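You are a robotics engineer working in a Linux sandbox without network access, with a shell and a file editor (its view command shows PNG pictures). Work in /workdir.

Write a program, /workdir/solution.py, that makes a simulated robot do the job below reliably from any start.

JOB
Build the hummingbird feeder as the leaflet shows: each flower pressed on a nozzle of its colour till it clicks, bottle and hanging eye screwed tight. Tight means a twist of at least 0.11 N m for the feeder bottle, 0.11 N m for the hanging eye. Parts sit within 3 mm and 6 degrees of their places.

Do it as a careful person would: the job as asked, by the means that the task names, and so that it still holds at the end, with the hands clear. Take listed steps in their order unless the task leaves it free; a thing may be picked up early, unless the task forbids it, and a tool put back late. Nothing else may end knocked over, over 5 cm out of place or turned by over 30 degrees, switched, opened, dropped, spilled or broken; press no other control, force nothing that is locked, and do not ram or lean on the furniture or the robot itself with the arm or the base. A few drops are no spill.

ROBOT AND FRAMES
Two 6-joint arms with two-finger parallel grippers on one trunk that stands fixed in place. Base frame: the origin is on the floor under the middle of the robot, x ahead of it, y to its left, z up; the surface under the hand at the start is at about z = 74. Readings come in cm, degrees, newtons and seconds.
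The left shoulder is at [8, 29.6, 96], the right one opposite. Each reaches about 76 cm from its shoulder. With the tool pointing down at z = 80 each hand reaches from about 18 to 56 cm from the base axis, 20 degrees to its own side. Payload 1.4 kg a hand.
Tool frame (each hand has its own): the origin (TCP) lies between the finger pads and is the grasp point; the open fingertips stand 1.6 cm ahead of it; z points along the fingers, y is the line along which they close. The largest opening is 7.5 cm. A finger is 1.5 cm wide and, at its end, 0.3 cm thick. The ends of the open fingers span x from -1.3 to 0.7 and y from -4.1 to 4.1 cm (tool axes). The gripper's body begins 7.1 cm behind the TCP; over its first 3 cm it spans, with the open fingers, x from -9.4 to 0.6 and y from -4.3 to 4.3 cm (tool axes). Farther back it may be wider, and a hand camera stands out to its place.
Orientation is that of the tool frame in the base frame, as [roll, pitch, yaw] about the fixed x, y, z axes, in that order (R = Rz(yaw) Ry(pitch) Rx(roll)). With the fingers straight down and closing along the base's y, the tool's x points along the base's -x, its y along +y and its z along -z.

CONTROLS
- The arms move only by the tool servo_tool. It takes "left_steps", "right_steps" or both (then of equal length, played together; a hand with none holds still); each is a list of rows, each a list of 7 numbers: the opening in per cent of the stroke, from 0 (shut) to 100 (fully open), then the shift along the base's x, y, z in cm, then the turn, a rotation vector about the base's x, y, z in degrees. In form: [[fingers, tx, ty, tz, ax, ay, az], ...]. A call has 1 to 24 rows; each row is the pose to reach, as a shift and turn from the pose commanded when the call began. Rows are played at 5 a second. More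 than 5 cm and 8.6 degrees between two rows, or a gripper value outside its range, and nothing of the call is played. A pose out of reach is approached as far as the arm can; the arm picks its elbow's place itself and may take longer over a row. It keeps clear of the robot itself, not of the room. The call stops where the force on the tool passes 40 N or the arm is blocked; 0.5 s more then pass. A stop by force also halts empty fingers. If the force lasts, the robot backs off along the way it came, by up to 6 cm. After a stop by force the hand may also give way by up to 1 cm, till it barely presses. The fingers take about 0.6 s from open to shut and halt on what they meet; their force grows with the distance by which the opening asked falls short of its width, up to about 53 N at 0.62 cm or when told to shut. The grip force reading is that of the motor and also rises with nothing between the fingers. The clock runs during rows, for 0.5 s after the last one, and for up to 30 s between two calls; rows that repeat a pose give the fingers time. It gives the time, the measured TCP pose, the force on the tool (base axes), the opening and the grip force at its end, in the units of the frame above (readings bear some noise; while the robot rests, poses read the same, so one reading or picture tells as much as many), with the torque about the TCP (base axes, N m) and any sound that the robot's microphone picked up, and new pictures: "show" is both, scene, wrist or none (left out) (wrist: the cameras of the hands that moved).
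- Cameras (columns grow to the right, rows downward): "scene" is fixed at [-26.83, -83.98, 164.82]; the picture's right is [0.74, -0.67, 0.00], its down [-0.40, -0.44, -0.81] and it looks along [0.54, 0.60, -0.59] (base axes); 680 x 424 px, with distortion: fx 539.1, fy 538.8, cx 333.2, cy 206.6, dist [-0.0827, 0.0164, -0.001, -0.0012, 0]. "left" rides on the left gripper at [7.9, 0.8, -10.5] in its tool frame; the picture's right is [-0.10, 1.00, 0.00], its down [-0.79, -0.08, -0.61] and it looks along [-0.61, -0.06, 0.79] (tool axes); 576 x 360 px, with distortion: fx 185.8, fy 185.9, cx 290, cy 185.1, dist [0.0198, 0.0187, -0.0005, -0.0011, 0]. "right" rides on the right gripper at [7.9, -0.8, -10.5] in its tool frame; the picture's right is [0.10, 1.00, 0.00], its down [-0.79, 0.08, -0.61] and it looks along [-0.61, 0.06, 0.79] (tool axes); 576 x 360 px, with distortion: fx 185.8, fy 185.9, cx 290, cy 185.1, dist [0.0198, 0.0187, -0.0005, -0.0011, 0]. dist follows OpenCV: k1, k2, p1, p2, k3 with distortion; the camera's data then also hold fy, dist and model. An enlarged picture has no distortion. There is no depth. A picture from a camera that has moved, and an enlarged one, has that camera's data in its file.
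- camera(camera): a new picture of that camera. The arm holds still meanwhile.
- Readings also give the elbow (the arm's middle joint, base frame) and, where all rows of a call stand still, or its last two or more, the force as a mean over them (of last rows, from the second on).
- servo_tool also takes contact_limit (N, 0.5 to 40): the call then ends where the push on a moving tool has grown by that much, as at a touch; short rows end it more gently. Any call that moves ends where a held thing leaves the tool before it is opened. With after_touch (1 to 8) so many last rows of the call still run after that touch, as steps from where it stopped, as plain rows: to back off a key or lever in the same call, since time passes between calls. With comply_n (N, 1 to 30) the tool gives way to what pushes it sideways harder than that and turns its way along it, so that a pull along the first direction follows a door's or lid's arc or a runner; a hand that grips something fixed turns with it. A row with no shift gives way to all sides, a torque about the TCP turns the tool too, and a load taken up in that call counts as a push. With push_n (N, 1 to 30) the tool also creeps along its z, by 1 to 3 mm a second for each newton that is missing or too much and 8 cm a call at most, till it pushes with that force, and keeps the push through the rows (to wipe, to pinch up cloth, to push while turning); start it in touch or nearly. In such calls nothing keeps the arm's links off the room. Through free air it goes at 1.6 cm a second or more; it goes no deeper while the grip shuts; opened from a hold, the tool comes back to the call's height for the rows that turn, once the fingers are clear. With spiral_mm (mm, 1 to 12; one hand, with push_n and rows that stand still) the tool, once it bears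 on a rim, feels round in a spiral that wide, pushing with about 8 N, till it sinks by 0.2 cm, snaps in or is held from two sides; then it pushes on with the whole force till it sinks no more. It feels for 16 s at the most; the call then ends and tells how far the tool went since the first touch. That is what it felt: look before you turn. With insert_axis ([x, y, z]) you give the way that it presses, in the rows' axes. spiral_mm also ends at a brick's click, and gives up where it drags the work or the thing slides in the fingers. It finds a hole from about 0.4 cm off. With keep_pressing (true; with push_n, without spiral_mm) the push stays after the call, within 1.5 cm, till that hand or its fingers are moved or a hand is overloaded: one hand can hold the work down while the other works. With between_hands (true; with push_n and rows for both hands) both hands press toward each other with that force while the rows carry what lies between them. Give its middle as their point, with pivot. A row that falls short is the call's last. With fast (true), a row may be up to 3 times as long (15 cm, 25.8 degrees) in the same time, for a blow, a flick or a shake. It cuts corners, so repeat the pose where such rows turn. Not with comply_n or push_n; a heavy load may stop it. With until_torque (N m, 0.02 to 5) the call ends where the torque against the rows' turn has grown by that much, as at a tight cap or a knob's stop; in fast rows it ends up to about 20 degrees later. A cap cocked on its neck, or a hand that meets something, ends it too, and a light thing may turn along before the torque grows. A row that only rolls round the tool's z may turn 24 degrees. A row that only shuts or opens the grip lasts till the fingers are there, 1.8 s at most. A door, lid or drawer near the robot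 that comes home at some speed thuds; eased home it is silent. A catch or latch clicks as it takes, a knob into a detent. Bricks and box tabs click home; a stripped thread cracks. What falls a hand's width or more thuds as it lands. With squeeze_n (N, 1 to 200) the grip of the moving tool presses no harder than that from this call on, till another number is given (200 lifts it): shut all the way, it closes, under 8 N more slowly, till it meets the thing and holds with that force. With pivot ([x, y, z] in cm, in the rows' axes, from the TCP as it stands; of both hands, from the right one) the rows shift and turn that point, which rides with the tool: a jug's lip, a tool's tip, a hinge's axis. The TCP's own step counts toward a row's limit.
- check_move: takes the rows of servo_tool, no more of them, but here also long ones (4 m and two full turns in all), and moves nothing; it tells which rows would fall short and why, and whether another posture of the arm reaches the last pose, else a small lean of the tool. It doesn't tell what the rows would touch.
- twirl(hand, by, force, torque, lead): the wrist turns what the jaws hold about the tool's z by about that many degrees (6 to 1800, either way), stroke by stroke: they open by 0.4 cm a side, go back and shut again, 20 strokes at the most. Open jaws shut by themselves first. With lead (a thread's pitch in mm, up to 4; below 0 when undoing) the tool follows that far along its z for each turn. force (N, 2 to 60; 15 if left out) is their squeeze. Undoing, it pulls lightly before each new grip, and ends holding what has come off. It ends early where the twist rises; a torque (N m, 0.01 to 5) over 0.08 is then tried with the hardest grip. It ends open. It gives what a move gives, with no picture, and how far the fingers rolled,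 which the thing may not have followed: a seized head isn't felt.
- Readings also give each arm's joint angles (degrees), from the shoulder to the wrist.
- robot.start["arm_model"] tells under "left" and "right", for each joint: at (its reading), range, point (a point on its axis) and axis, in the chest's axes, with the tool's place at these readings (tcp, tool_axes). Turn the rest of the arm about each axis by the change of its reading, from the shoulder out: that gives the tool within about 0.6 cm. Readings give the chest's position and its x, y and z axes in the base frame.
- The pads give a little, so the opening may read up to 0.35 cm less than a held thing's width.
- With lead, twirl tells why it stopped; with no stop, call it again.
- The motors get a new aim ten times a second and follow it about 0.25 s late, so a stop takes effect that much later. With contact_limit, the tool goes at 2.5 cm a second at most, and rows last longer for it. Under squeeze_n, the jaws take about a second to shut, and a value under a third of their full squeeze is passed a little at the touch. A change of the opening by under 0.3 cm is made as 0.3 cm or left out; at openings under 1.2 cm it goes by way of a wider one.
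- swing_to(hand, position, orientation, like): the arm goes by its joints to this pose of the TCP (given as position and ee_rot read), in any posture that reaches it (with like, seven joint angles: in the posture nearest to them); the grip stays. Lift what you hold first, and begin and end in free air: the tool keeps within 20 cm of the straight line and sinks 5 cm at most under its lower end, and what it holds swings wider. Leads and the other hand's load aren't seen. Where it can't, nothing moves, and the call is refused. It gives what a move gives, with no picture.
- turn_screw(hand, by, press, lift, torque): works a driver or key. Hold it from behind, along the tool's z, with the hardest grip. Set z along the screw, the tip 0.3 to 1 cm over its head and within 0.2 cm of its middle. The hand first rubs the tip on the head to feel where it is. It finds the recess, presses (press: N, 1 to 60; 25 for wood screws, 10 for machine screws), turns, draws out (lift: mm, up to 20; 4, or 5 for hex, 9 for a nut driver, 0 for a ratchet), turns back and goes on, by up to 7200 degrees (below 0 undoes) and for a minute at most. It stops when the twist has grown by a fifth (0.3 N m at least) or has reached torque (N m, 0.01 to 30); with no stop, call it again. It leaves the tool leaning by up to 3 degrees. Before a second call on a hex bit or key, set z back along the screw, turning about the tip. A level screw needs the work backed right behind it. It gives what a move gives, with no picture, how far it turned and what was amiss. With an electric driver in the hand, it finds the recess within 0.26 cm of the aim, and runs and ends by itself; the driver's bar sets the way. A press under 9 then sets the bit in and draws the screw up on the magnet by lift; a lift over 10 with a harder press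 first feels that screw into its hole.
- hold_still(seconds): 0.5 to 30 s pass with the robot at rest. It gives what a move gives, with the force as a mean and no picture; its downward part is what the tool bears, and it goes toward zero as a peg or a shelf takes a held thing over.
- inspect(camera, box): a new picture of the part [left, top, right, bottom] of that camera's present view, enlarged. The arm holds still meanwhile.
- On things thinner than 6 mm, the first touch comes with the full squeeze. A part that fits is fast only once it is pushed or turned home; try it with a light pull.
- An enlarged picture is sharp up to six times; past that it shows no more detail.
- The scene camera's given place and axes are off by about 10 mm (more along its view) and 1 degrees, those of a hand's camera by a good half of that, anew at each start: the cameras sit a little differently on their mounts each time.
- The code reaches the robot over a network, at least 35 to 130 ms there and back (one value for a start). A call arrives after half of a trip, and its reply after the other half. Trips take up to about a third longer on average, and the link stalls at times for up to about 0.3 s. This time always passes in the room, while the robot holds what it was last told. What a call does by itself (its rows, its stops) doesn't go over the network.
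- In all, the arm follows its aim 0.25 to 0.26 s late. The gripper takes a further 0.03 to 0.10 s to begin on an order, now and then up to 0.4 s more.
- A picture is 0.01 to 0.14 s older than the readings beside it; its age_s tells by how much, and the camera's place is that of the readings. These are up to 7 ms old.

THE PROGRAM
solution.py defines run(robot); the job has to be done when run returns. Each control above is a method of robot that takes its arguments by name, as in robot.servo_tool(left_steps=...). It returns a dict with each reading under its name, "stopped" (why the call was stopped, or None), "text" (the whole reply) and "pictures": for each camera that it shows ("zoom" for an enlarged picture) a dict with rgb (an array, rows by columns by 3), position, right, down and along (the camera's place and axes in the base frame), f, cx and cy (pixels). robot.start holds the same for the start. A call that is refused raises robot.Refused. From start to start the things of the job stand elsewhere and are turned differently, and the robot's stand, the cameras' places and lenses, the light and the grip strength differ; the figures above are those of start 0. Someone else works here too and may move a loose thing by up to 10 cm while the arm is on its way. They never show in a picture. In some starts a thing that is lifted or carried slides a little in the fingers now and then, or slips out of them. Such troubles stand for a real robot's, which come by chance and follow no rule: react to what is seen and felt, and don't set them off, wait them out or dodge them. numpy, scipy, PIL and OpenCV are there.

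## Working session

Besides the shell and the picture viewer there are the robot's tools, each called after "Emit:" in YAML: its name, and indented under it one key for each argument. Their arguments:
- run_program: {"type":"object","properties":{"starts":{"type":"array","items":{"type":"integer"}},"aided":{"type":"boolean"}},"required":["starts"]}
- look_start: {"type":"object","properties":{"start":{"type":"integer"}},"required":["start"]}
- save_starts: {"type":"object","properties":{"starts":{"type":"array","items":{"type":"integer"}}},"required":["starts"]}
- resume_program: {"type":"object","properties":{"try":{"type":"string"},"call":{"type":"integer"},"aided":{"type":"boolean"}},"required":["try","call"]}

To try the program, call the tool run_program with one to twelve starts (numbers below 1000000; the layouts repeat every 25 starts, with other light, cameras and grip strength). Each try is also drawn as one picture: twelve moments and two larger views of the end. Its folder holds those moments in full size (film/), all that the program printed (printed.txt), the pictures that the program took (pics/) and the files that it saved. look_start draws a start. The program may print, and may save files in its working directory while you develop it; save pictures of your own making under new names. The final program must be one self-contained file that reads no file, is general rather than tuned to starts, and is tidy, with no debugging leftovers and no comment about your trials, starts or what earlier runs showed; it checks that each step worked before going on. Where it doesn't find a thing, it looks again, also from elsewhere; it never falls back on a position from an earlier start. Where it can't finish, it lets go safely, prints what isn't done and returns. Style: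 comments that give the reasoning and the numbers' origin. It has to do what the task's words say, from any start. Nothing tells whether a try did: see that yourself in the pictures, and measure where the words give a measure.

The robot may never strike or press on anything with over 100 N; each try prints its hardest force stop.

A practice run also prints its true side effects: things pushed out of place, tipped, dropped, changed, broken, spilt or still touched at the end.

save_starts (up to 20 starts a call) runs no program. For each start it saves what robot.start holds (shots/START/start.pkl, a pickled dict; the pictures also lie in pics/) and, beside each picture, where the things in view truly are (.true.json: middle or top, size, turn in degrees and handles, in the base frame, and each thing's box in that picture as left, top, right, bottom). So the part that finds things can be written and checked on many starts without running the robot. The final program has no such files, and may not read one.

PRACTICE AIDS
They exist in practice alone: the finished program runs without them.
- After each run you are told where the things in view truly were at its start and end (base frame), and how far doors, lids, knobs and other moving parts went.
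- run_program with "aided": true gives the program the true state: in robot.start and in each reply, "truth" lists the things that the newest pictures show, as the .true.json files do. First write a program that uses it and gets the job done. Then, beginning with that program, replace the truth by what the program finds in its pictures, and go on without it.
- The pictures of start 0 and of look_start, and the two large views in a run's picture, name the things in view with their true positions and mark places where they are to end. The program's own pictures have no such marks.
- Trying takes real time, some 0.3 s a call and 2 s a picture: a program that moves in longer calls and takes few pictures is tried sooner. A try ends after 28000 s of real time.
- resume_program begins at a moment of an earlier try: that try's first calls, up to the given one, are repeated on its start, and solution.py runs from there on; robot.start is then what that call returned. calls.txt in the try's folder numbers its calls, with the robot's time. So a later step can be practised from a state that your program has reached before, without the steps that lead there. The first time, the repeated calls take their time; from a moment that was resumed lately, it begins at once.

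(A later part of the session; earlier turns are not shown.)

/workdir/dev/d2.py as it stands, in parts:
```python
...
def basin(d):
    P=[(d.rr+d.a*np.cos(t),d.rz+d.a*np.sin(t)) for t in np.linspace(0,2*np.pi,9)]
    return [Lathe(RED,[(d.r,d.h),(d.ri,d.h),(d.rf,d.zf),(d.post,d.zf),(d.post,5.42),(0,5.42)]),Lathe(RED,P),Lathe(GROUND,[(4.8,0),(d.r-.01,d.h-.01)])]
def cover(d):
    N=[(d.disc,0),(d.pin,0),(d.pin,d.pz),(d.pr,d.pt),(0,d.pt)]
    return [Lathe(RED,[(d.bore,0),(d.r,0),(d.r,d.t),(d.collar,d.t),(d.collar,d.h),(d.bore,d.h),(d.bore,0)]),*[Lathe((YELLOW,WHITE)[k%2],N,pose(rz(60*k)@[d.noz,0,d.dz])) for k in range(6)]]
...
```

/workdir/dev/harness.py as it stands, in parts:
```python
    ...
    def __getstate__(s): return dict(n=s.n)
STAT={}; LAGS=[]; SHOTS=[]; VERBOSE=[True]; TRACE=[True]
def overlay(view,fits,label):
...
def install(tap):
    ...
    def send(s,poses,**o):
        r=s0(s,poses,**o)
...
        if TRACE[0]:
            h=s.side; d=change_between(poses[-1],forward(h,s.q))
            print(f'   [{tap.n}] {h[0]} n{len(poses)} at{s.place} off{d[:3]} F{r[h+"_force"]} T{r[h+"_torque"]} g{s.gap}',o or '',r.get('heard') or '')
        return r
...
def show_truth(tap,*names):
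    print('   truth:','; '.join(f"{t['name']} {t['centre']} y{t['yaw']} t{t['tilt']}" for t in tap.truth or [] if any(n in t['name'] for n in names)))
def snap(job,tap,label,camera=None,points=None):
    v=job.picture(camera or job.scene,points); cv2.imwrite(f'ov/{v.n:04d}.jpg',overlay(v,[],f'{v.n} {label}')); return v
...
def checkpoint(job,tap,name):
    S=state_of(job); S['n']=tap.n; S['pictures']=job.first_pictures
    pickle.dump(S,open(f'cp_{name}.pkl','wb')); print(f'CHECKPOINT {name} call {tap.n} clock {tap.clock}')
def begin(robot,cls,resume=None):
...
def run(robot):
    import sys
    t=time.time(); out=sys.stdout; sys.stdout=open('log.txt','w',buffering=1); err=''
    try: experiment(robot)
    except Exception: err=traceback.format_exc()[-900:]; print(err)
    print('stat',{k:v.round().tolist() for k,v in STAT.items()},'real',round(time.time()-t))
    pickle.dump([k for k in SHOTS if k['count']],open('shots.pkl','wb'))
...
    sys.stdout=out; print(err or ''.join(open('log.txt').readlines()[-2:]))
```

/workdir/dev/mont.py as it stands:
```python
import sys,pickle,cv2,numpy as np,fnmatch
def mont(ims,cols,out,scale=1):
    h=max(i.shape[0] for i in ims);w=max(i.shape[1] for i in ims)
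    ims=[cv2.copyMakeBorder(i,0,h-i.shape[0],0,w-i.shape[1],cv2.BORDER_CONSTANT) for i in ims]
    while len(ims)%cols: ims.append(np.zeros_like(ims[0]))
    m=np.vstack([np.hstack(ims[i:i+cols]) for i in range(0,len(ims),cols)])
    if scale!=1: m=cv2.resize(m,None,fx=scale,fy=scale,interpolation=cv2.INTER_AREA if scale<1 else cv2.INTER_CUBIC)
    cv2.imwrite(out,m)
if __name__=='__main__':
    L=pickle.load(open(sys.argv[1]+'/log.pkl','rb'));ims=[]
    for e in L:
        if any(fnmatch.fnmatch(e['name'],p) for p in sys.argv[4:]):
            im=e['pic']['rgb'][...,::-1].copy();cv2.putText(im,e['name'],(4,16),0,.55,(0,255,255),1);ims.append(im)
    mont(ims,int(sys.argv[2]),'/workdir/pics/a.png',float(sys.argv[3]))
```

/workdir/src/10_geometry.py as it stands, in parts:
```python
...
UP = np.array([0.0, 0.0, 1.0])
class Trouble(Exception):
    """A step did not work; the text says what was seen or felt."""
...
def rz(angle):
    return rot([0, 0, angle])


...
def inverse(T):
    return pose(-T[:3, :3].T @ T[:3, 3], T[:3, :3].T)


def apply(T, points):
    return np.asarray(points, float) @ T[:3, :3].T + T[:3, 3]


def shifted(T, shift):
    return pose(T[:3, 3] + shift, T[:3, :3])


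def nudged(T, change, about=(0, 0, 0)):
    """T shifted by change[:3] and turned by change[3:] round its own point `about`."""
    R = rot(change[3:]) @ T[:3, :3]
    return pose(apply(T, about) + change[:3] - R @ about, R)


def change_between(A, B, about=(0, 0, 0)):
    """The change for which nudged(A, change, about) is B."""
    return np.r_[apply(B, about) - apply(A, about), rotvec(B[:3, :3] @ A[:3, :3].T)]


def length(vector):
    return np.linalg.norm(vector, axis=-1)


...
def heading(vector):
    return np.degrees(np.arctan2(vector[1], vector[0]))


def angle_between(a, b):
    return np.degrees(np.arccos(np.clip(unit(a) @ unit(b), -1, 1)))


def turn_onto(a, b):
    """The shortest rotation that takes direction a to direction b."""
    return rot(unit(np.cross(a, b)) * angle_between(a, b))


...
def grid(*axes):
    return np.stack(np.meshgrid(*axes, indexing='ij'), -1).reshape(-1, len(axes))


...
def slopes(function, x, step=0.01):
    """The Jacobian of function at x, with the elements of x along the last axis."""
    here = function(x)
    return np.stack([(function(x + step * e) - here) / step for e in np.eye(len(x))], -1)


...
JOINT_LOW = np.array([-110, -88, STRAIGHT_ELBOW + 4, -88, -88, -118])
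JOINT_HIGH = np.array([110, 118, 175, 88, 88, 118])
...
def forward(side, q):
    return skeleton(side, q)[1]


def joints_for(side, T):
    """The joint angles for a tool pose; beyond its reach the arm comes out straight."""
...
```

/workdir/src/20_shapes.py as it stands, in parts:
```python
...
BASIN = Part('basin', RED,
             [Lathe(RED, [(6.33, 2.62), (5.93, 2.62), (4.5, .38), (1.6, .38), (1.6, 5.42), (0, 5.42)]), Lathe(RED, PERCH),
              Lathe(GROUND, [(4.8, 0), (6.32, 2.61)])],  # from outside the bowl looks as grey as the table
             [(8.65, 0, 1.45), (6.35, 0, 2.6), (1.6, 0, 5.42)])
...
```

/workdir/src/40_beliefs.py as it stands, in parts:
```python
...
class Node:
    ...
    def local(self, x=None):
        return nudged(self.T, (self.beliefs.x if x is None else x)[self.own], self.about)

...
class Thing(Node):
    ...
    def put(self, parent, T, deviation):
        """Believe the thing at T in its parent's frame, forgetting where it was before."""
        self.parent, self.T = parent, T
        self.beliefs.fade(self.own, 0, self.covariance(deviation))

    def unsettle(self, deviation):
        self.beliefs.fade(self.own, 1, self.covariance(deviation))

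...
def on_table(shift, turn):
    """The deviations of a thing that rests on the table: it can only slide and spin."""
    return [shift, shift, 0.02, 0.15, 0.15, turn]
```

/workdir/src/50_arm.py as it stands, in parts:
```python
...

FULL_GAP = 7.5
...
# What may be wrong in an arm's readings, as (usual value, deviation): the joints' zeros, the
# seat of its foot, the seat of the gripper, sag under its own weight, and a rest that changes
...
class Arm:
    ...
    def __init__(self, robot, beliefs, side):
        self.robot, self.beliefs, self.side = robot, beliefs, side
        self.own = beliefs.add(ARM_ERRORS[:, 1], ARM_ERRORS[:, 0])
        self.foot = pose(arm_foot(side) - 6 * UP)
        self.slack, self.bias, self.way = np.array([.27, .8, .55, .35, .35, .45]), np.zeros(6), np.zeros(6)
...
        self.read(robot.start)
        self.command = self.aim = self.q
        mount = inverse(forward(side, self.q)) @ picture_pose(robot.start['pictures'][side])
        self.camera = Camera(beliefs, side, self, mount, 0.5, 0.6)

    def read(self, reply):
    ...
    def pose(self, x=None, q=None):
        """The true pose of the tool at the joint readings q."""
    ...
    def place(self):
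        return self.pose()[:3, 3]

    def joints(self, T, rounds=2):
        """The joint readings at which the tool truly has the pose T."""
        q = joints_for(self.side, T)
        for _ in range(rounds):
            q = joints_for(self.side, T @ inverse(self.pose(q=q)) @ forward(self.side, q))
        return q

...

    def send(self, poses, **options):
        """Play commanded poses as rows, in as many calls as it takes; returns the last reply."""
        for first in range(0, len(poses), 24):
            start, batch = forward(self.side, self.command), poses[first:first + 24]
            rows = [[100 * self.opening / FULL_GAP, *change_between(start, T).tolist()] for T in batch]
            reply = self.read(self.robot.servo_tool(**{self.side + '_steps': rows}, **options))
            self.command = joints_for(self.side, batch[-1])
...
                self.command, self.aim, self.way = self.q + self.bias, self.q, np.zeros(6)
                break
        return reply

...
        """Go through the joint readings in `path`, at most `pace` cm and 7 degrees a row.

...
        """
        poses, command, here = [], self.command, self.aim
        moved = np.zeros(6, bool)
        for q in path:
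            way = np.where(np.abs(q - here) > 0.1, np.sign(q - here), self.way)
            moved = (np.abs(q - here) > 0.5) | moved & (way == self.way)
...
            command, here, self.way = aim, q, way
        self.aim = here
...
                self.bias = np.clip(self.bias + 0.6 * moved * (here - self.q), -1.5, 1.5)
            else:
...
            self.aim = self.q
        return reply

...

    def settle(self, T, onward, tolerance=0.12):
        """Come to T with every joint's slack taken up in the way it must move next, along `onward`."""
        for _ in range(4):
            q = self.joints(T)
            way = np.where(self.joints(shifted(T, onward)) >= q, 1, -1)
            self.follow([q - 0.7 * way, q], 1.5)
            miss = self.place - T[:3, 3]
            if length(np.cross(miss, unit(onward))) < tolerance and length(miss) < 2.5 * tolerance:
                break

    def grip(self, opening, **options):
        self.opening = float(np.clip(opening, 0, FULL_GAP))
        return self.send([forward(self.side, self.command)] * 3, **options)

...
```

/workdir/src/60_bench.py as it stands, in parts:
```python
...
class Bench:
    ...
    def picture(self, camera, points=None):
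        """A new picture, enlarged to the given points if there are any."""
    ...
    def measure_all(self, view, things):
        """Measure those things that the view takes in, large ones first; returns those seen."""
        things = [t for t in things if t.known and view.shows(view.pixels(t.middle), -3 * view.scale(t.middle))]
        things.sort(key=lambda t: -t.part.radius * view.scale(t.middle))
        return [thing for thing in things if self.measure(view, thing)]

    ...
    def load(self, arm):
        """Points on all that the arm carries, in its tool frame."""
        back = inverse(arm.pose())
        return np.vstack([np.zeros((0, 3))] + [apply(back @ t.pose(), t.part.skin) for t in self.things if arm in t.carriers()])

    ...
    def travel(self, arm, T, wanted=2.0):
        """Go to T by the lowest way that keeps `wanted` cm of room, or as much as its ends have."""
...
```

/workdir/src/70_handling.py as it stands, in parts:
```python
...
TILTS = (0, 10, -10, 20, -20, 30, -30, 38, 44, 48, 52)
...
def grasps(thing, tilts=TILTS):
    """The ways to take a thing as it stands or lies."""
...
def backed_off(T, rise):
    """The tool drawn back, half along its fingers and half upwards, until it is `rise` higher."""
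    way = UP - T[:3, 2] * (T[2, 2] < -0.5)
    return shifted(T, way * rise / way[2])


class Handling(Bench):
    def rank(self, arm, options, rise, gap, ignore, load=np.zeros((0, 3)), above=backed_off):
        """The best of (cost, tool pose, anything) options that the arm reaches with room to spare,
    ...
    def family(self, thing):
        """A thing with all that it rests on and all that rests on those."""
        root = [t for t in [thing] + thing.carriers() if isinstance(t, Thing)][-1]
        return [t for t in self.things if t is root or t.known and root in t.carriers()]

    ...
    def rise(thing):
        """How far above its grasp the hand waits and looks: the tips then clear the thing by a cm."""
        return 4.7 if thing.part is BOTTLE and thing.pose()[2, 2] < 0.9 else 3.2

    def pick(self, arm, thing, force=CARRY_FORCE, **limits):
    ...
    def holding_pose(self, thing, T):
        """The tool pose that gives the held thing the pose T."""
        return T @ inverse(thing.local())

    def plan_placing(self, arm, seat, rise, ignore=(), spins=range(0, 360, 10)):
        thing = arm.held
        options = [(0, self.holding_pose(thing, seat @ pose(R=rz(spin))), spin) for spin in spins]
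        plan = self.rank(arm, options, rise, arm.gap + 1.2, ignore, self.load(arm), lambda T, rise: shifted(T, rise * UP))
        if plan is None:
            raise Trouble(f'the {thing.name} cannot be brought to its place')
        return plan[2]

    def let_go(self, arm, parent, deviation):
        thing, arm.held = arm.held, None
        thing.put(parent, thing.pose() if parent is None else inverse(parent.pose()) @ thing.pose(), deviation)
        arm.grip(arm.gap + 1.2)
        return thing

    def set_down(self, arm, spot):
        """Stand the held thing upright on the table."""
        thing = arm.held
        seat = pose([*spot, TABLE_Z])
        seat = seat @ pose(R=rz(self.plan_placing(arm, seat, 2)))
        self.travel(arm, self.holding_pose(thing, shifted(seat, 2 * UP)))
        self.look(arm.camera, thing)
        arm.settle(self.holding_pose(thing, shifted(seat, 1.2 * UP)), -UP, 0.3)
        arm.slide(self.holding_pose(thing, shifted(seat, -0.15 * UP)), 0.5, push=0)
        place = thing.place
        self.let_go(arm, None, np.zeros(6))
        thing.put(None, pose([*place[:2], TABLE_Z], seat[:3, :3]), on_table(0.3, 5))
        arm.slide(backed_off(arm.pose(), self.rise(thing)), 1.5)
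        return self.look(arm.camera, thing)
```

Emit:
resume_program:
  try: "014_start10"
  call: 121
  aided: true

```text
start 10: the program ran to its end; ended at 487 s after 142 calls; force stops 0; side effects: none; picture: runs/017_start10/film.png
truly, at the start (base frame, cm): feeder basin middle [34.2, 1.1, 76.7], turned -49.0 degrees; feeder cover middle [63.6, 5.3, 74.9], turned 80.0 degrees; rain hood middle [63.2, -15.2, 75.7], turned -91.0 degrees; ant cup middle [42.8, -22.2, 75.0], turned -12.0 degrees; yellow feeder flower middle [58.8, 18.0, 75.0], turned -136.0 degrees; white feeder flower middle [32.9, 17.4, 75.0], turned -37.0 degrees; yellow feeder flower middle [56.0, 31.7, 75.0], turned 20.0 degrees; white feeder flower middle [28.5, 37.0, 75.0], turned 98.0 degrees; yellow feeder flower middle [50.8, 41.0, 75.0], turned -179.0 degrees; white feeder flower middle [67.6, 35.3, 75.0], turned 25.0 degrees; feeder bottle middle [38.5, -34.3, 76.8], turned 39.0 degrees; hanging eye middle [51.7, -10.0, 74.9], turned -126.0 degrees
truly, at the end (base frame, cm): feeder basin middle [22.3, -15.3, 76.7], turned -3.0 degrees; feeder cover middle [22.3, -15.3, 77.5], turned 102.0 degrees; rain hood middle [63.2, -15.2, 75.7], turned -91.0 degrees; ant cup middle [42.8, -22.2, 75.0], turned -12.0 degrees; yellow feeder flower middle [58.8, 18.0, 75.0], turned -136.0 degrees; white feeder flower middle [32.9, 17.4, 75.0], turned -37.0 degrees; yellow feeder flower middle [56.0, 31.7, 75.0], turned 20.0 degrees; white feeder flower middle [28.5, 37.0, 75.0], turned 98.0 degrees; yellow feeder flower middle [50.8, 41.0, 75.0], turned -179.0 degrees; white feeder flower middle [67.6, 35.3, 75.0], turned 25.0 degrees; feeder bottle middle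 [22.3, -15.3, 87.4], turned -1.0 degrees; hanging eye middle [51.7, -10.0, 74.9], turned -126.0 degrees; table football ball middle [63.6, -29.8, 76.3], turned 59.0 degrees; small wooden dish middle [63.8, -30.2, 75.4], turned -109.0 degrees
258  q-106 z75.53 F[1.3, -0.9, 16.7] Tz0.02 basin[22.9, -14.4, 76.7] y-8.0 t0 bot z87.4 rel357.0 
stat {'servo_tool': [95.0, 282.0], 'inspect': [47.0, 48.0]} real 331
```

```bash
cd /workdir; dev/lg 017 xx 400| sed 's/feeder //g' | head -70
```

```text
123 push1.5 q2 z89.36 F[-2.8, -4.1, 4.8] Tz-0.03 basin[30.7, -4.2, 76.7] y-60.0 t0 bot z87.7 rel70.0 
125  q-92 z89.38 F[3.2, 2.4, 7.1] Tz0.06 basin[30.7, -4.2, 76.8] y-61.0 t1 bot z87.7 rel171.0 
132 push1.5 q84 z89.64 F[1.7, 5.5, 12.6] Tz-0.1 basin[30.7, -4.2, 76.7] y-61.0 t0 bot z87.6 rel171.0 
   [134] servo_tool None {'right hand out of reach, approached as far as the arm can': 'row 23 (row 23: joint 6 at its end (1 is at the shoulder); short by 0.2 cm and 3.0 degrees)'}
135  q-117 z89.74 F[0.4, -0.4, 7.9] Tz0.11 basin[29.4, -2.9, 77.1] y-61.0 t5 bot z87.7 rel21.0 
142 push1.5 q90 z83.20 F[0.4, -0.1, 1.3] Tz0.07 basin[29.9, -11.0, 76.7] y-44.0 t0 bot z87.4 rel357.0 
   [143] servo_tool None {'right hand out of reach, approached as far as the arm can': 'row 7 (row 7: joint 6 at its end (1 is at the shoulder); short by 0.7 cm and 1.0 degrees)'}
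144  q117 z82.98 F[2.3, 3.6, -0.7] Tz-0.05 basin[30.3, -11.3, 76.7] y-47.0 t0 bot z87.4 rel357.0 
146  q61 z85.42 F[-2.2, -1.3, 0.4] Tz0.05 basin[30.2, -11.4, 76.7] y-46.0 t0 bot z87.4 rel357.0 
149  q-87 z85.25 F[-1.0, -1.7, -1.0] Tz0.11 basin[30.2, -11.4, 76.7] y-46.0 t0 bot z87.4 rel357.0 
156 push1.5 q89 z83.67 F[-1.0, 0.4, 1.6] Tz0.04 basin[28.2, -13.1, 76.7] y-51.0 t0 bot z87.4 rel358.0 
   [157] servo_tool None {'right hand out of reach, approached as far as the arm can': 'row 7 (row 7: joint 6 at its end (1 is at the shoulder); short by 0.7 cm and 1.0 degrees)'}
158  q117 z83.73 F[1.7, 2.6, 0.3] Tz-0.07 basin[28.2, -13.1, 76.7] y-51.0 t0 bot z87.4 rel358.0 
160  q60 z83.59 F[-2.8, -3.7, -0.2] Tz0.07 basin[28.2, -13.1, 76.7] y-51.0 t0 bot z87.4 rel358.0 
163  q-87 z83.63 F[3.3, 2.9, -0.2] Tz0.04 basin[28.8, -13.0, 76.7] y-44.0 t0 bot z87.4 rel357.0 
170 push1.5 q89 z81.92 F[-0.7, -1.3, 1.2] Tz0.04 basin[28.2, -13.6, 76.7] y-44.0 t0 bot z87.4 rel357.0 
172  q54 z82.21 F[-3.1, -2.3, -1.8] Tz-0.02 basin[28.2, -13.6, 76.7] y-44.0 t0 bot z87.4 rel357.0 
174  q22 z82.32 F[-3.6, -4.2, -0.6] Tz0.06 basin[28.1, -13.6, 76.9] y-44.0 t3 bot z87.6 rel357.0 
176  q-9 z82.09 F[-3.5, -3.0, 1.9] Tz0.05 basin[28.5, -13.6, 76.7] y-21.0 t0 bot z87.4 rel358.0 
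178  q-41 z82.23 F[4.0, 2.8, -0.3] Tz0.03 basin[28.5, -13.6, 76.7] y-21.0 t0 bot z87.4 rel358.0 
180  q-73 z82.23 F[3.0, 3.7, -0.3] Tz0.07 basin[28.5, -13.6, 76.7] y-21.0 t0 bot z87.4 rel358.0 
182  q-107 z82.25 F[2.8, 2.5, 0.9] Tz0.05 basin[28.5, -13.6, 76.7] y-21.0 t0 bot z87.4 rel358.0 
CHECKPOINT turned call 187 clock 351.2
189 push1.5 q89 z80.88 F[-0.5, -0.6, 1.2] Tz-0.02 basin[26.3, -14.6, 76.7] y-21.0 t0 bot z87.4 rel357.0 
191  q55 z80.88 F[-3.0, -3.5, 0.1] Tz0.04 basin[26.3, -14.6, 76.7] y-21.0 t0 bot z87.4 rel357.0 
193  q23 z80.94 F[-4.1, -3.1, 0.0] Tz0.1 basin[26.3, -14.6, 76.7] y-21.0 t0 bot z87.4 rel357.0 
195  q-9 z80.85 F[-0.3, -0.2, 1.4] Tz0.07 basin[26.3, -14.6, 76.7] y-21.0 t0 bot z87.4 rel357.0 
197  q-40 z80.81 F[3.0, 3.7, -0.9] Tz0.05 basin[26.3, -14.6, 76.7] y-21.0 t0 bot z87.4 rel357.0 
199  q-73 z80.87 F[3.3, 2.8, -1.2] Tz0.09 basin[26.3, -14.6, 76.7] y-21.0 t0 bot z87.4 rel357.0 
201  q-107 z80.89 F[2.4, 2.8, -0.7] Tz0.05 basin[26.3, -14.6, 76.7] y-21.0 t0 bot z87.4 rel357.0 
208 push1.5 q90 z79.27 F[-0.8, 0.7, 2.1] Tz-0.07 basin[26.1, -14.7, 76.7] y-21.0 t0 bot z87.4 rel357.0 
210  q55 z79.27 F[-2.3, -3.1, 1.0] Tz0.04 basin[26.1, -14.7, 76.7] y-21.0 t0 bot z87.4 rel357.0 
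212  q22 z79.34 F[-4.3, -3.6, 0.3] Tz0.04 basin[26.1, -14.7, 76.7] y-21.0 t0 bot z87.4 rel357.0 
214  q-9 z79.07 F[-3.4, -2.5, 1.6] Tz0.07 basin[26.1, -14.7, 76.7] y-21.0 t0 bot z87.4 rel357.0 
216  q-40 z79.16 F[3.5, 3.1, -1.3] Tz0.04 basin[26.1, -14.7, 76.7] y-21.0 t0 bot z87.4 rel357.0 
218  q-72 z79.21 F[2.4, 3.0, -0.8] Tz0.04 basin[26.1, -14.7, 76.7] y-21.0 t0 bot z87.4 rel357.0 
220  q-107 z79.21 F[3.5, 3.0, -1.2] Tz0.02 basin[26.1, -14.7, 76.7] y-21.0 t0 bot z87.4 rel357.0 
227 push2.5 q90 z76.60 F[-0.4, 0.2, 2.1] Tz0.0 basin[26.1, -14.7, 76.7] y-21.0 t0 bot z87.4 rel357.0 
229  q55 z76.60 F[-4.4, -3.2, 2.5] Tz0.06 basin[26.1, -14.7, 76.7] y-21.0 t0 bot z87.4 rel357.0 
231  q23 z76.65 F[-2.0, -1.4, 0.8] Tz0.11 basin[25.2, -14.6, 76.7] y-18.0 t0 bot z87.4 rel357.0 
233  q-9 z76.52 F[-1.4, -1.2, 1.2] Tz0.03 basin[23.0, -14.2, 76.7] y-6.0 t0 bot z87.4 rel358.0 
235  q-40 z76.57 F[3.1, 3.1, -1.3] Tz0.03 basin[23.0, -14.2, 76.7] y-6.0 t0 bot z87.4 rel358.0 
237  q-73 z76.59 F[2.2, 1.8, -0.2] Tz0.02 basin[23.0, -14.2, 76.7] y-6.0 t0 bot z87.4 rel358.0 
239  q-107 z76.59 F[4.7, 3.1, -2.5] Tz0.08 basin[23.0, -14.2, 76.7] y-6.0 t0 bot z87.4 rel358.0 
246 push3.5 q88 z75.41 F[-4.5, -4.0, 19.0] Tz0.03 basin[22.9, -14.4, 76.7] y-8.0 t0 bot z87.4 rel357.0 
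248  q55 z75.42 F[-4.8, -0.5, 14.8] Tz0.13 basin[22.9, -14.4, 76.7] y-8.0 t0 bot z87.4 rel357.0 
250  q23 z75.46 F[-2.7, -0.7, 14.4] Tz0.11 basin[22.9, -14.4, 76.7] y-8.0 t0 bot z87.4 rel357.0 
252  q-9 z75.48 F[0.5, 0.9, 15.4] Tz0.07 basin[22.9, -14.4, 76.7] y-8.0 t0 bot z87.4 rel357.0 
254  q-40 z75.54 F[1.8, 0.6, 12.5] Tz0.09 basin[22.9, -14.4, 76.7] y-8.0 t0 bot z87.4 rel357.0 
256  q-72 z75.56 F[0.1, -0.2, 12.2] Tz0.09 basin[22.9, -14.4, 76.7] y-8.0 t0 bot z87.4 rel357.0 
258  q-106 z75.53 F[1.3, -0.9, 16.7] Tz0.02 basin[22.9, -14.4, 76.7] y-8.0 t0 bot z87.4 rel357.0 
stat {'servo_tool': [95.0, 282.0], 'inspect': [47.0, 48.0]} real 331
```

```bash
cd /workdir; python3 - <<'E'
p='src/50_arm.py'; s=open(p).read()
a=s.index("    def send(self"); b=s.index("    def settle(self")
s=s[:a]+'''    def send(self, poses, **options):
        """Play commanded poses as rows, in as many calls as it takes; returns the last reply."""
        for first in range(0, len(poses), 24):
            start, batch = forward(self.side, self.command), poses[first:first + 24]
            rows = [[100 * self.opening / FULL_GAP, *change_between(start, T).tolist()] for T in batch]
            reply = self.read(self.robot.servo_tool(**{self.side + '_steps': rows}, **options))
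            self.command = joints_for(self.side, batch[-1])
            self.heard += reply.get('heard') or ''
            if reply['stopped']:
                self.command, self.aim, self.way = self.q + self.bias, self.q, np.zeros(6)
                break
        return reply

    def follow(self, path, pace=3.5, push=None, fast=False):
        """Go through the joint readings in `path`, at most `pace` cm and 7 degrees a row.

        `push` is the force in N with which the tool shall bear down meanwhile; it is 0 for a
        move that may end in a touch and None for one through free air.
        """
        poses, command, here = [], self.command, self.aim
        moved = np.zeros(6, bool)
        for q in path:
            way = np.where(np.abs(q - here) > 0.1, np.sign(q - here), self.way)
            moved = (np.abs(q - here) > 0.5) | moved & (way == self.way)
            aim = np.clip(q + self.bias + way * self.slack + self.strain(q, push), JOINT_LOW - 3, JOINT_HIGH + 1)
            poses += self.rows_between(command, aim, pace, 20 if fast else 7)
            command, here, self.way = aim, q, way
        self.aim = here
        reply = self.send(poses + poses[-1:], **({'fast': True} if fast else {}))
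        if push is None and not reply['stopped']:
            if np.abs(here - self.q).max() < 1.5:
                self.bias = np.clip(self.bias + 0.6 * moved * (here - self.q), -1.5, 1.5)
            else:
                # So far off in free air, the command was not where it was believed to be.
                self.command = self.q + self.bias + self.way * self.slack
            self.aim = self.q
        return reply

    def strain(self, q, push):
        """How far each joint's command must lead for a force straight down at the TCP."""
        if not push:
            return 0
        levers = slopes(lambda q: forward(self.side, q)[2, 3], q) * np.degrees(0.01)
        return np.degrees(-push * levers / JOINT_STIFFNESS)

    def rows_between(self, a, b, pace, turn=7):
        count = 1
        while True:
            poses = [forward(self.side, q) for q in np.linspace(a, b, count + 1)]
            steps = np.array([change_between(A, B) for A, B in zip(poses, poses[1:])])
            excess = max(length(steps[:, :3]).max() / pace, length(steps[:, 3:]).max() / turn)
            if excess <= 1:
                return poses[1:]
            count = int(count * excess) + 1

    def line(self, T):
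        """Joint readings along the straight way to T."""
        start = self.pose(q=self.aim)
        change = change_between(start, T)
        count = int(1 + max(length(change[:3]) / 2, length(change[3:]) / 10))
        return [self.joints(nudged(start, change * (k + 1) / count)) for k in range(count)]

    def slide(self, T, pace=1.0, push=None):
        return self.follow(self.line(T), pace, push)

'''+s[b:]
s=s.replace("self.q, self.opening, self.held = None, FULL_GAP, None","self.q, self.opening, self.held, self.heard = None, FULL_GAP, None, ''")
s=s.replace("FULL_GAP = 7.5\n","FULL_GAP = 7.5\n# N m per radian, from the force readings against the joints' lag behind their commands.\nJOINT_STIFFNESS = np.array([80, 80, 80, 10, 10, 10])\n")
open(p,'w').write(s)
p='src/70_handling.py'; s=open(p).read()
s=s.replace("0.5, touching=True)","0.5, push=0)")
open(p,'w').write(s)
p='dev/harness.py'; s=open(p).read()
s=s.replace("        if TRACE[0]:\n","        LAGS.append((s.side,s.command,s.q,r[s.side+'_force'],r[s.side+'_torque']))\n        if TRACE[0]:\n").replace("STAT={};","STAT={}; LAGS=[];").replace("    sys.stdout=out;","    pickle.dump(LAGS,open('lags.pkl','wb'))\n    sys.stdout=out;")
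open(p,'w').write(s)
E
cat > dev/x6.py <<'E'
def experiment(robot):
    job,tap=begin(robot,Handling,'/workdir/runs/014_start10/cp_on.pkl')
    arm=job.right; b=job.bottle; TRACE[0]=False; VERBOSE[0]=False
    def tr(label=''):
        r=arm.reply; job.picture(job.scene,apply(job.basin.pose(),np.r_[BASIN.skin,[[0,0,20]]])); t={k['name'].split()[-1]:k for k in tap.truth}
        print(tap.n,label,f"q{arm.q[5]:.0f} z{arm.place[2]:.2f} F{r['right_force']} Tz{r['right_torque'][2]} basin{t['basin']['centre']} y{t['basin']['yaw']} t{t['basin']['tilt']} bot z{t['bottle']['centre'][2]} rel{(t['basin']['yaw']-t['bottle']['yaw'])%360}",r.get('heard') or '')
    def arc(T,until,step):
        path=[]
        while True:
            U=pose(T[:3,3],rz(step*(len(path)+1))@T[:3,:3]); q=arm.joints(U)
            if (q[5]-until)*step>0: return path
            path.append(q)
    T=arm.pose(); T[:3,:3]=turn_onto(T[:3,2],-UP)@T[:3,:3]
    for k,push in enumerate((8,8,8,8,8,8,12,20)):
        arm.slide(T,1,push); tr(f'push{push}')
        path=arc(T,-108,-7); n=100 if k<3 else 8
        for i in range(0,len(path),n): arm.follow(path[i:i+n],3,push); tr()
        T=arm.pose(q=arm.aim); T[:3,3]=arm.place; arm.slide(T,1,0); arm.grip(7.3)
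        arm.follow(arc(T,108,18),fast=True)
        job.basin.unsettle(on_table(.4,0)); job.cover.unsettle([0,0,0,0,0,20]); job.measure_all(job.picture(arm.camera),[job.basin,job.cover])
        T=arm.pose(); T[:3,:3]=turn_onto(T[:3,2],-UP)@T[:3,:3]; print('off',job.basin.place-T[:3,3],'cover yaw',heading(job.cover.pose()[:3,0]))
        T[:2,3]=job.basin.place[:2]; T[2,3]=89.7-.23*k if k<5 else 88.7; arm.settle(T,-UP,.2)
        arm.grip(0,squeeze_n=40); T[:3,3]=arm.place
        if k==5: checkpoint(job,tap,'turned')
E
dev/mk x6.py
```

```text
(no output)
```

Emit:
resume_program:
  try: "014_start10"
  call: 121
  aided: true

```text
start 10: the program ran to its end; ended at 404 s after 115 calls; force stops 0; side effects: feeder bottle is still touched; picture: runs/018_start10/film.png
truly, at the start (base frame, cm): feeder basin middle [34.2, 1.1, 76.7], turned -49.0 degrees; feeder cover middle [63.6, 5.3, 74.9], turned 80.0 degrees; rain hood middle [63.2, -15.2, 75.7], turned -91.0 degrees; ant cup middle [42.8, -22.2, 75.0], turned -12.0 degrees; yellow feeder flower middle [58.8, 18.0, 75.0], turned -136.0 degrees; white feeder flower middle [32.9, 17.4, 75.0], turned -37.0 degrees; yellow feeder flower middle [56.0, 31.7, 75.0], turned 20.0 degrees; white feeder flower middle [28.5, 37.0, 75.0], turned 98.0 degrees; yellow feeder flower middle [50.8, 41.0, 75.0], turned -179.0 degrees; white feeder flower middle [67.6, 35.3, 75.0], turned 25.0 degrees; feeder bottle middle [38.5, -34.3, 76.8], turned 39.0 degrees; hanging eye middle [51.7, -10.0, 74.9], turned -126.0 degrees
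truly, at the end (base frame, cm): feeder basin middle [29.7, -7.4, 76.7], turned -64.0 degrees; feeder cover middle [29.6, -7.4, 77.5], turned 45.0 degrees; rain hood middle [63.2, -15.2, 75.7], turned -91.0 degrees; ant cup middle [42.8, -22.2, 75.0], turned -12.0 degrees; yellow feeder flower middle [58.8, 18.0, 75.0], turned -136.0 degrees; white feeder flower middle [32.9, 17.4, 75.0], turned -37.0 degrees; yellow feeder flower middle [56.0, 31.7, 75.0], turned 20.0 degrees; white feeder flower middle [28.5, 37.0, 75.0], turned 98.0 degrees; yellow feeder flower middle [50.8, 41.0, 75.0], turned -179.0 degrees; white feeder flower middle [67.6, 35.3, 75.0], turned 25.0 degrees; feeder bottle middle [29.6, -7.4, 86.7], turned 46.0 degrees; hanging eye middle [51.7, -10.0, 74.9], turned -126.0 degrees; table football ball middle [63.6, -29.8, 76.3], turned 59.0 degrees; small wooden dish middle [63.8, -30.2, 75.4], turned -109.0 degrees
off [  0.08   0.2  -14.58] cover yaw 45.05246407116745
stat {'servo_tool': [76.0, 326.0], 'inspect': [31.0, 36.0], 'camera': [8.0, 9.0], 'fit': [16.0, 1.0]} real 375
```

```bash
cd /workdir; dev/lg 018 xx 200| sed 's/feeder //g' | head -70; cd dev; cat > kfit.py <<'E'
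from core import *
L=pickle.load(open(glob.glob(f'../runs/{sys.argv[1]}*/lags.pkl')[0],'rb'));X=[];Y=[]
for side,c,q,F,T in L:
    T0=forward(side,q);J=slopes(lambda q:change_between(T0,forward(side,q)),q);J[:3]*=np.degrees(.01)
    X.append(np.radians(c-q));Y.append(-J.T@np.r_[F,T])
X,Y=np.array(X),np.array(Y)
for j in range(6):
    p=np.polyfit(X[:,j],Y[:,j],1);print(j,p,np.std(Y[:,j]-np.polyval(p,X[:,j])),np.std(Y[:,j]))
E
python3 kfit.py 018
```

```text
123 push8 q2 z89.35 F[-3.7, -3.1, 1.7] Tz-0.01 basin[30.7, -4.2, 76.7] y-60.0 t0 bot z87.7 rel70.0 
125  q-102 z89.40 F[4.5, 2.0, 6.5] Tz0.05 basin[31.0, -4.5, 76.8] y-70.0 t2 bot z87.7 rel172.0 
off [  0.39  -0.13 -15.72] cover yaw 39.094550220799626
133 push8 q100 z89.44 F[-0.7, 2.0, 10.6] Tz-0.08 basin[31.0, -4.5, 76.7] y-69.0 t0 bot z87.6 rel173.0 
137  q-102 z89.42 F[4.2, 2.3, 7.4] Tz0.11 basin[31.3, -4.8, 76.7] y-76.0 t1 bot z87.4 rel23.0 
off [  0.17   0.11 -15.65] cover yaw 33.32699931084205
146 push8 q100 z89.18 F[3.6, 1.8, 7.3] Tz0.0 basin[31.3, -4.8, 76.7] y-75.0 t0 bot z87.4 rel23.0 
150  q-102 z89.12 F[4.2, 1.7, 7.9] Tz0.04 basin[31.4, -4.9, 76.7] y-77.0 t1 bot z87.2 rel238.0 
off [  0.02   0.2  -15.12] cover yaw 32.08839484385481
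158 push8 q99 z88.95 F[-0.1, -1.2, 6.1] Tz-0.05 basin[31.3, -4.9, 76.7] y-76.0 t0 bot z87.1 rel238.0 
160  q46 z88.92 F[-3.5, -3.3, 5.8] Tz0.08 basin[31.3, -4.9, 76.7] y-77.0 t0 bot z87.1 rel293.0 
162  q-4 z88.94 F[-0.4, -1.3, 7.0] Tz0.06 basin[31.3, -4.9, 76.7] y-78.0 t0 bot z87.0 rel348.0 
164  q-55 z88.92 F[2.6, 2.4, 6.0] Tz0.1 basin[31.3, -4.9, 76.7] y-78.0 t0 bot z87.0 rel44.0 
166  q-103 z88.82 F[3.2, 2.8, 7.2] Tz0.08 basin[31.3, -5.0, 76.7] y-79.0 t0 bot z86.9 rel92.0 
off [  0.11   0.09 -14.87] cover yaw 29.38737384494195
174 push8 q98 z88.77 F[1.5, -0.8, 9.4] Tz-0.07 basin[31.3, -5.0, 76.7] y-79.0 t0 bot z86.9 rel92.0 
176  q45 z88.81 F[-4.0, -4.0, 5.3] Tz0.08 basin[31.3, -5.0, 76.7] y-79.0 t0 bot z86.8 rel147.0 
178  q-5 z88.82 F[1.6, 3.8, 10.3] Tz0.09 basin[31.3, -5.0, 76.7] y-79.0 t0 bot z86.8 rel203.0 
180  q-55 z88.80 F[3.2, 3.6, 6.9] Tz0.14 basin[31.2, -5.2, 76.7] y-101.0 t0 bot z86.7 rel236.0 
182  q-103 z88.78 F[3.5, 0.9, 7.4] Tz0.09 basin[31.2, -5.3, 76.7] y-149.0 t0 bot z86.7 rel238.0 
off [  0.06  -0.22 -14.89] cover yaw 19.03076555349402
190 push8 q98 z88.45 F[3.4, 1.7, 8.7] Tz-0.03 basin[31.2, -5.3, 76.7] y-149.0 t0 bot z86.7 rel238.0 
192  q46 z88.49 F[-2.7, -4.0, 7.3] Tz0.17 basin[31.2, -5.4, 76.7] y165.0 t0 bot z86.7 rel246.0 
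194  q-4 z88.53 F[0.7, 1.1, 10.2] Tz0.19 basin[31.1, -5.5, 76.7] y113.0 t0 bot z86.7 rel250.0 
196  q-55 z88.57 F[2.4, 3.0, 8.6] Tz0.19 basin[30.9, -5.7, 76.7] y57.0 t0 bot z86.7 rel250.0 
198  q-103 z88.52 F[3.6, 0.4, 7.8] Tz0.12 basin[30.8, -6.1, 76.7] y7.0 t0 bot z86.7 rel250.0 
off [  0.05   0.32 -14.57] cover yaw -5.434563897027799
CHECKPOINT turned call 204 clock 352.1
206 push12 q97 z88.33 F[4.0, 2.9, 10.4] Tz-0.03 basin[30.8, -6.1, 76.7] y7.0 t0 bot z86.7 rel250.0 
208  q45 z88.41 F[-3.3, -2.6, 10.2] Tz0.21 basin[30.7, -6.1, 76.7] y-48.0 t0 bot z86.7 rel250.0 
210  q-5 z88.45 F[3.1, 2.9, 15.1] Tz0.27 basin[30.7, -6.3, 76.7] y-104.0 t0 bot z86.7 rel250.0 
212  q-56 z88.48 F[2.1, 2.6, 11.6] Tz0.12 basin[30.3, -6.4, 76.7] y-160.0 t0 bot z86.7 rel250.0 
214  q-103 z88.41 F[2.9, 0.3, 10.4] Tz0.21 basin[30.2, -6.6, 76.7] y151.0 t0 bot z86.7 rel250.0 
off [ -0.08   0.12 -14.47] cover yaw 19.592435114833435
222 push20 q96 z88.33 F[1.0, -1.8, 20.8] Tz0.03 basin[30.2, -6.7, 76.7] y151.0 t0 bot z86.7 rel250.0 
224  q44 z88.44 F[-3.5, -2.2, 18.3] Tz0.28 basin[30.2, -6.5, 76.7] y97.0 t0 bot z86.7 rel250.0 
226  q-5 z88.48 F[3.4, 2.5, 22.5] Tz0.3 basin[30.1, -6.8, 76.7] y41.0 t0 bot z86.7 rel250.0 
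228  q-55 z88.51 F[2.6, 1.7, 18.6] Tz0.25 basin[29.9, -7.2, 76.7] y-15.0 t0 bot z86.7 rel250.0 
230  q-104 z88.47 F[3.0, -0.8, 18.7] Tz0.28 basin[29.6, -7.4, 76.7] y-65.0 t0 bot z86.7 rel250.0 
off [  0.08   0.2  -14.58] cover yaw 45.05246407116745
stat {'servo_tool': [76.0, 326.0], 'inspect': [31.0, 36.0], 'camera': [8.0, 9.0], 'fit': [16.0, 1.0]} real 375
0 [37.3   0.17] 0.2700124195028672 0.3339929092419076
1 [66.09  1.05] 0.8064103025160664 1.7685188521399613
2 [57.72  0.88] 0.9729373073474755 1.5023862123574008
3 [13.95  0.21] 0.6136756270881901 0.6783451652434246
4 [8.45 0.02] 0.13689500994844048 0.26430352924903816
5 [ 1.53 -0.  ] 0.10887423041139513 0.111093721792296
```

```bash
cd /workdir
cat > dev/xl.py <<'E'
def align(job,arm,host,seat,entry,ignore,spins=range(0,360,10)):
    thing=arm.held
    spin=job.plan_placing(arm,host.pose()@seat@pose(entry*UP),.8,ignore,spins)
    at=lambda h: job.holding_pose(thing,host.pose()@shifted(seat,h*UP)@pose(R=rz(spin)))
    job.travel(arm,at(entry+1.5)); print('q',arm.q,'tilt',angle_between(arm.pose()[:3,2],-UP))
    job.measure_all(job.picture(arm.camera),job.family(host)+[thing])
    arm.settle(at(entry+.6),-UP)
    job.measure_all(job.picture(arm.camera),job.family(host)+[thing])
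    rel=lambda: apply(inverse(host.pose()@seat),thing.place)
    print('rel',rel(),'tilt',angle_between(thing.pose()[:3,2],UP))
    if length(rel()[:2])>.1: arm.settle(at(entry+.6),-UP,.08); print('rel',rel())
    return at,rel
def erecting(job,arm,thing,most):
    axis=thing.pose()[:3,2]
    options=[(.3*g.cost+angle_between(g.T[:3,2],-axis),g.T,g) for g in grasps(thing,TILTS+(-38,-44)) if angle_between(g.T[:3,2],-axis)<most]
    return job.rank(arm,options,job.rise(thing),options[0][2].opening,job.family(thing))
E
cat > dev/x7.py <<'E'
def experiment(robot):
    job,tap=begin(robot,Handling,'/workdir/runs/018_start10/cp_turned.pkl')
    arm=job.right; b=job.bottle; arm.held=None; arm.grip(7.3); b.put(job.basin,pose(4.4*UP),[.03,.03,.05,.2,.2,0]); arm.slide(shifted(arm.pose(),8.5*UP),3)
    job.cover.put(job.basin,pose(2.62*UP,job.basin.pose()[:3,:3].T@rz(116)),[.1,.1,.03,.2,.2,5]); job.basin.unsettle(on_table(.3,0))
    tower=lambda: snap(job,tap,'tower',job.scene,apply(job.basin.pose(),grid([-6,6],[-6,6],[12,26])))
    for thing,z,entry in ((job.hood,10.2,4.6),(job.cup,13.5,3.1)):
        job.pick(arm,thing); show_truth(tap,thing.name)
        at,rel=align(job,arm,b,pose(z*UP),entry+(1.8 if thing is job.hood else 0),[b]); tower(); show_truth(tap,thing.name,'bottle')
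        for h in (entry+.4,entry-.7,-.4):
            arm.slide(at(h),.4,0); print('rel',rel()); tower(); show_truth(tap,thing.name,'bottle')
            if rel()[2]>h+.45 and h>0: raise Trouble('missed')
        job.let_go(arm,b,[.05,.05,.3,1,1,0]); arm.slide(backed_off(arm.pose(),4),2)
        job.measure_all(job.picture(arm.camera),job.family(b)); print(thing.local()[:3,3]); show_truth(tap,thing.name,'bottle')
    checkpoint(job,tap,'cup')
E
dev/mk x7.py
```

```text
(no output)
```

Emit:
resume_program:
  try: "018_start10"
  call: 204
  aided: true

```text
start 10: the program ran to its end; ended at 397 s after 28 calls; force stops 0; side effects: none; picture: runs/019_start10/film.png
truly, at the start (base frame, cm): feeder basin middle [34.2, 1.1, 76.7], turned -49.0 degrees; feeder cover middle [63.6, 5.3, 74.9], turned 80.0 degrees; rain hood middle [63.2, -15.2, 75.7], turned -91.0 degrees; ant cup middle [42.8, -22.2, 75.0], turned -12.0 degrees; yellow feeder flower middle [58.8, 18.0, 75.0], turned -136.0 degrees; white feeder flower middle [32.9, 17.4, 75.0], turned -37.0 degrees; yellow feeder flower middle [56.0, 31.7, 75.0], turned 20.0 degrees; white feeder flower middle [28.5, 37.0, 75.0], turned 98.0 degrees; yellow feeder flower middle [50.8, 41.0, 75.0], turned -179.0 degrees; white feeder flower middle [67.6, 35.3, 75.0], turned 25.0 degrees; feeder bottle middle [38.5, -34.3, 76.8], turned 39.0 degrees; hanging eye middle [51.7, -10.0, 74.9], turned -126.0 degrees
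truly, at the end (base frame, cm): feeder basin middle [30.9, -5.9, 76.7], turned 7.0 degrees; feeder cover middle [30.8, -5.9, 77.5], turned 114.0 degrees; rain hood middle [30.9, -5.9, 90.5], turned -60.0 degrees; ant cup middle [42.8, -22.2, 75.0], turned -12.0 degrees; yellow feeder flower middle [58.8, 18.0, 75.0], turned -136.0 degrees; yellow feeder flower middle [56.0, 31.7, 75.0], turned 20.0 degrees; white feeder flower middle [28.5, 37.0, 75.0], turned 98.0 degrees; yellow feeder flower middle [50.8, 41.0, 75.0], turned -179.0 degrees; white feeder flower middle [67.6, 35.3, 75.0], turned 25.0 degrees; feeder bottle middle [30.9, -5.9, 86.7], turned 116.0 degrees; table football ball middle [63.6, -29.8, 76.3], turned 59.0 degrees; small wooden dish middle [63.8, -30.2, 75.4], turned -109.0 degrees
Traceback (most recent call last):
  File "solution.py", line 1282, in run
    try: experiment(robot)
         ~~~~~~~~~~^^^^^^^
  File "solution.py", line 1310, in experiment
    job.pick(arm,thing); show_truth(tap,thing.name)
    ~~~~~~~~^^^^^^^^^^^
  File "solution.py", line 1125, in pick
    raise Trouble(f'the {thing.name} is not where it was')
<run_path>.Trouble: the ant cup is not where it was
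```

```bash
cd /workdir; dev/lg 019 xx 150| sed 's/feeder //g; s/ T\[.*\] g/ g/; s/ sd\[.*//' | head -90; dev/ov 019 5 320 0-400
```

```text
   [205] r n3 at[30.22 -6.   88.43] off[0.23 0.02 0.07] F[0.8, -0.7, 1.7] g7.33  
   [206] r n6 at[30.17 -5.96 97.  ] off[ 0.14 -0.03 -1.04] F[-0.5, -0.7, -2.9] g7.33  
   [207] r n24 at[ 61.37 -16.    81.03] off[-0.41  0.11 -0.01] F[-8.3, -2.0, 0.4] g4.23  
      fit[208] right hood n245 q0.90 s1.9 d[ 0.23 -0.12  0.22  0.01  0.02 -0.03]
   [209] r n4 at[ 61.63 -15.3   81.07] off[ 0.05 -0.33  0.22] F[-0.7, -1.3, 0.1] g4.23  
   [210] r n5 at[ 61.33 -15.32  80.85] off[-0.09 -0.31  0.2 ] F[-7.8, -2.7, -0.1] g4.23  
   [211] r n5 at[ 62.3  -15.    77.79] off[ 0.05 -0.17  0.41] F[-1.6, -1.2, 0.7] g4.23  
   [212] r n3 at[ 62.42 -14.89  77.64] off[ 0.17 -0.05  0.27] F[4.3, 0.0, 0.1] g2.71 {'squeeze_n': 20} 
   [213] r n5 at[ 60.95 -15.27  79.9 ] off[-0.03 -0.1  -1.29] F[7.8, 1.8, -1.6] g2.71  
      fit[214] right hood n250 q0.75 s0.6 d[ 0.1   0.02 -0.02 -0.   -0.2   0.01]
   truth: rain hood [61.8, -15.7, 77.9] y-91.0 t1
   [215] r n17 at[ 29.78  -6.09 100.03] off[-0.03  0.02 -0.65] F[3.1, 2.2, 2.1] g2.71  
q [ 44.3   -2.5  103.6   49.1    0.25  -0.26] tilt 30.074397404648035
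      fit[216] right hood n179 q0.92 s0.4 d[ 0.01 -0.01 -0.01  0.   -0.02  0.  ]
      fit[216] right basin n123 q0.87 s0.5 d[-0.06 -0.06 -0.06 -0.02 -0.02  0.  ]
      fit[216] right cover n58 q0.96 s1.0 d[-0.09  0.02  0.09  0.01 -0.05 -1.22]
   [217] r n4 at[29.98 -6.34 98.98] off[-0.16 -0.08 -0.05] F[1.7, 0.6, 1.6] g2.71  
   [218] r n5 at[30.2  -6.21 99.43] off[ 0.02 -0.05  0.22] F[1.0, 0.0, 1.7] g2.71  
   [219] r n5 at[30.02 -6.29 99.39] off[-0.07 -0.14  0.27] F[1.5, -0.8, 2.2] g2.71  
      fit[220] right hood n179 q0.89 s0.3 d[ 0.01 -0.01 -0.01 -0.   -0.    0.  ]
      fit[220] right basin n119 q0.90 s1.4 d[ 0.02 -0.08 -0.1  -0.18 -0.1   0.01]
      fit[220] right cover n58 q0.96 s0.6 d[-0.02 -0.04  0.07  0.02 -0.03 -0.03]
rel [0.04 0.   7.12] tilt 0.13238636746641697
   truth: rain hood [30.8, -6.1, 97.7] y-60.0 t0; bottle [30.8, -6.1, 86.7] y117.0 t0
   [222] r n7 at[29.9  -6.24 97.24] off[-0.14 -0.09  0.17] F[1.6, -0.2, 2.4] g2.71  
rel [-0.04 -0.12  4.94]
   truth: rain hood [30.6, -6.1, 95.5] y-60.0 t0; bottle [30.8, -6.1, 86.7] y117.0 t0
   [224] r n4 at[29.94 -6.23 95.99] off[-0.1  -0.07  0.02] F[0.7, -1.5, 2.2] g2.71  
rel [-0.03 -0.07  3.7 ]
   truth: rain hood [30.7, -6.0, 94.3] y-60.0 t0; bottle [30.8, -6.1, 86.7] y117.0 t0
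   [226] r n13 at[30.1  -6.14 92.25] off[0.09 0.05 0.59] F[-0.8, -0.2, 5.3] g2.71  
rel [-0.04  0.14 -0.04]
   truth: rain hood [30.9, -5.9, 90.5] y-60.0 t0; bottle [30.9, -5.9, 86.7] y116.0 t0
   [228] r n3 at[30.13 -6.16 92.3 ] off[0.12 0.02 0.64] F[-0.3, 0.1, -0.2] g3.91  
   [229] r n5 at[29.5  -6.71 96.3 ] off[-0.03  0.02 -1.13] F[0.3, -0.8, -2.4] g3.91  
      fit[230] right basin n68 q0.82 s0.4 d[-0.02 -0.05 -0.02 -0.03  0.04  0.  ]
      fit[230] right hood n176 q0.87 s0.6 d[ 0.03  0.08  0.09 -0.09 -0.11 -0.  ]
      fit[230] right cover n38 q0.92 s1.2 d[ 0.05  0.03  0.08  0.08 -0.04 -0.06]
      fit[230] right bottle n40 q0.63 s1.5 d[ 0.07  0.04  0.02  0.19 -0.09  0.  ]
[-0.05  0.12 10.18]
   truth: rain hood [30.9, -5.9, 90.5] y-60.0 t0; bottle [30.9, -5.9, 86.7] y116.0 t0
   [231] r n18 at[ 42.52 -22.34  79.1 ] off[-0.22  0.07 -0.26] F[-5.2, -1.5, 0.6] g5.91  
      fit[232] right ant cup n441 q0.49 s2.0 d[ 0.13  0.03  0.08 -0.5   0.23 -0.04]
Traceback (most recent call last):
  File "solution.py", line 1282, in run
    try: experiment(robot)
         ~~~~~~~~~~^^^^^^^
  File "solution.py", line 1310, in experiment
    job.pick(arm,thing); show_truth(tap,thing.name)
    ~~~~~~~~^^^^^^^^^^^
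  File "solution.py", line 1125, in pick
    raise Trouble(f'the {thing.name} is not where it was')
<run_path>.Trouble: the ant cup is not where it was

stat {'servo_tool': [18.0, 53.0], 'inspect': [7.0, 6.0], 'fit': [15.0, 1.0], 'camera': [3.0, 3.0]} real 65
10 
```

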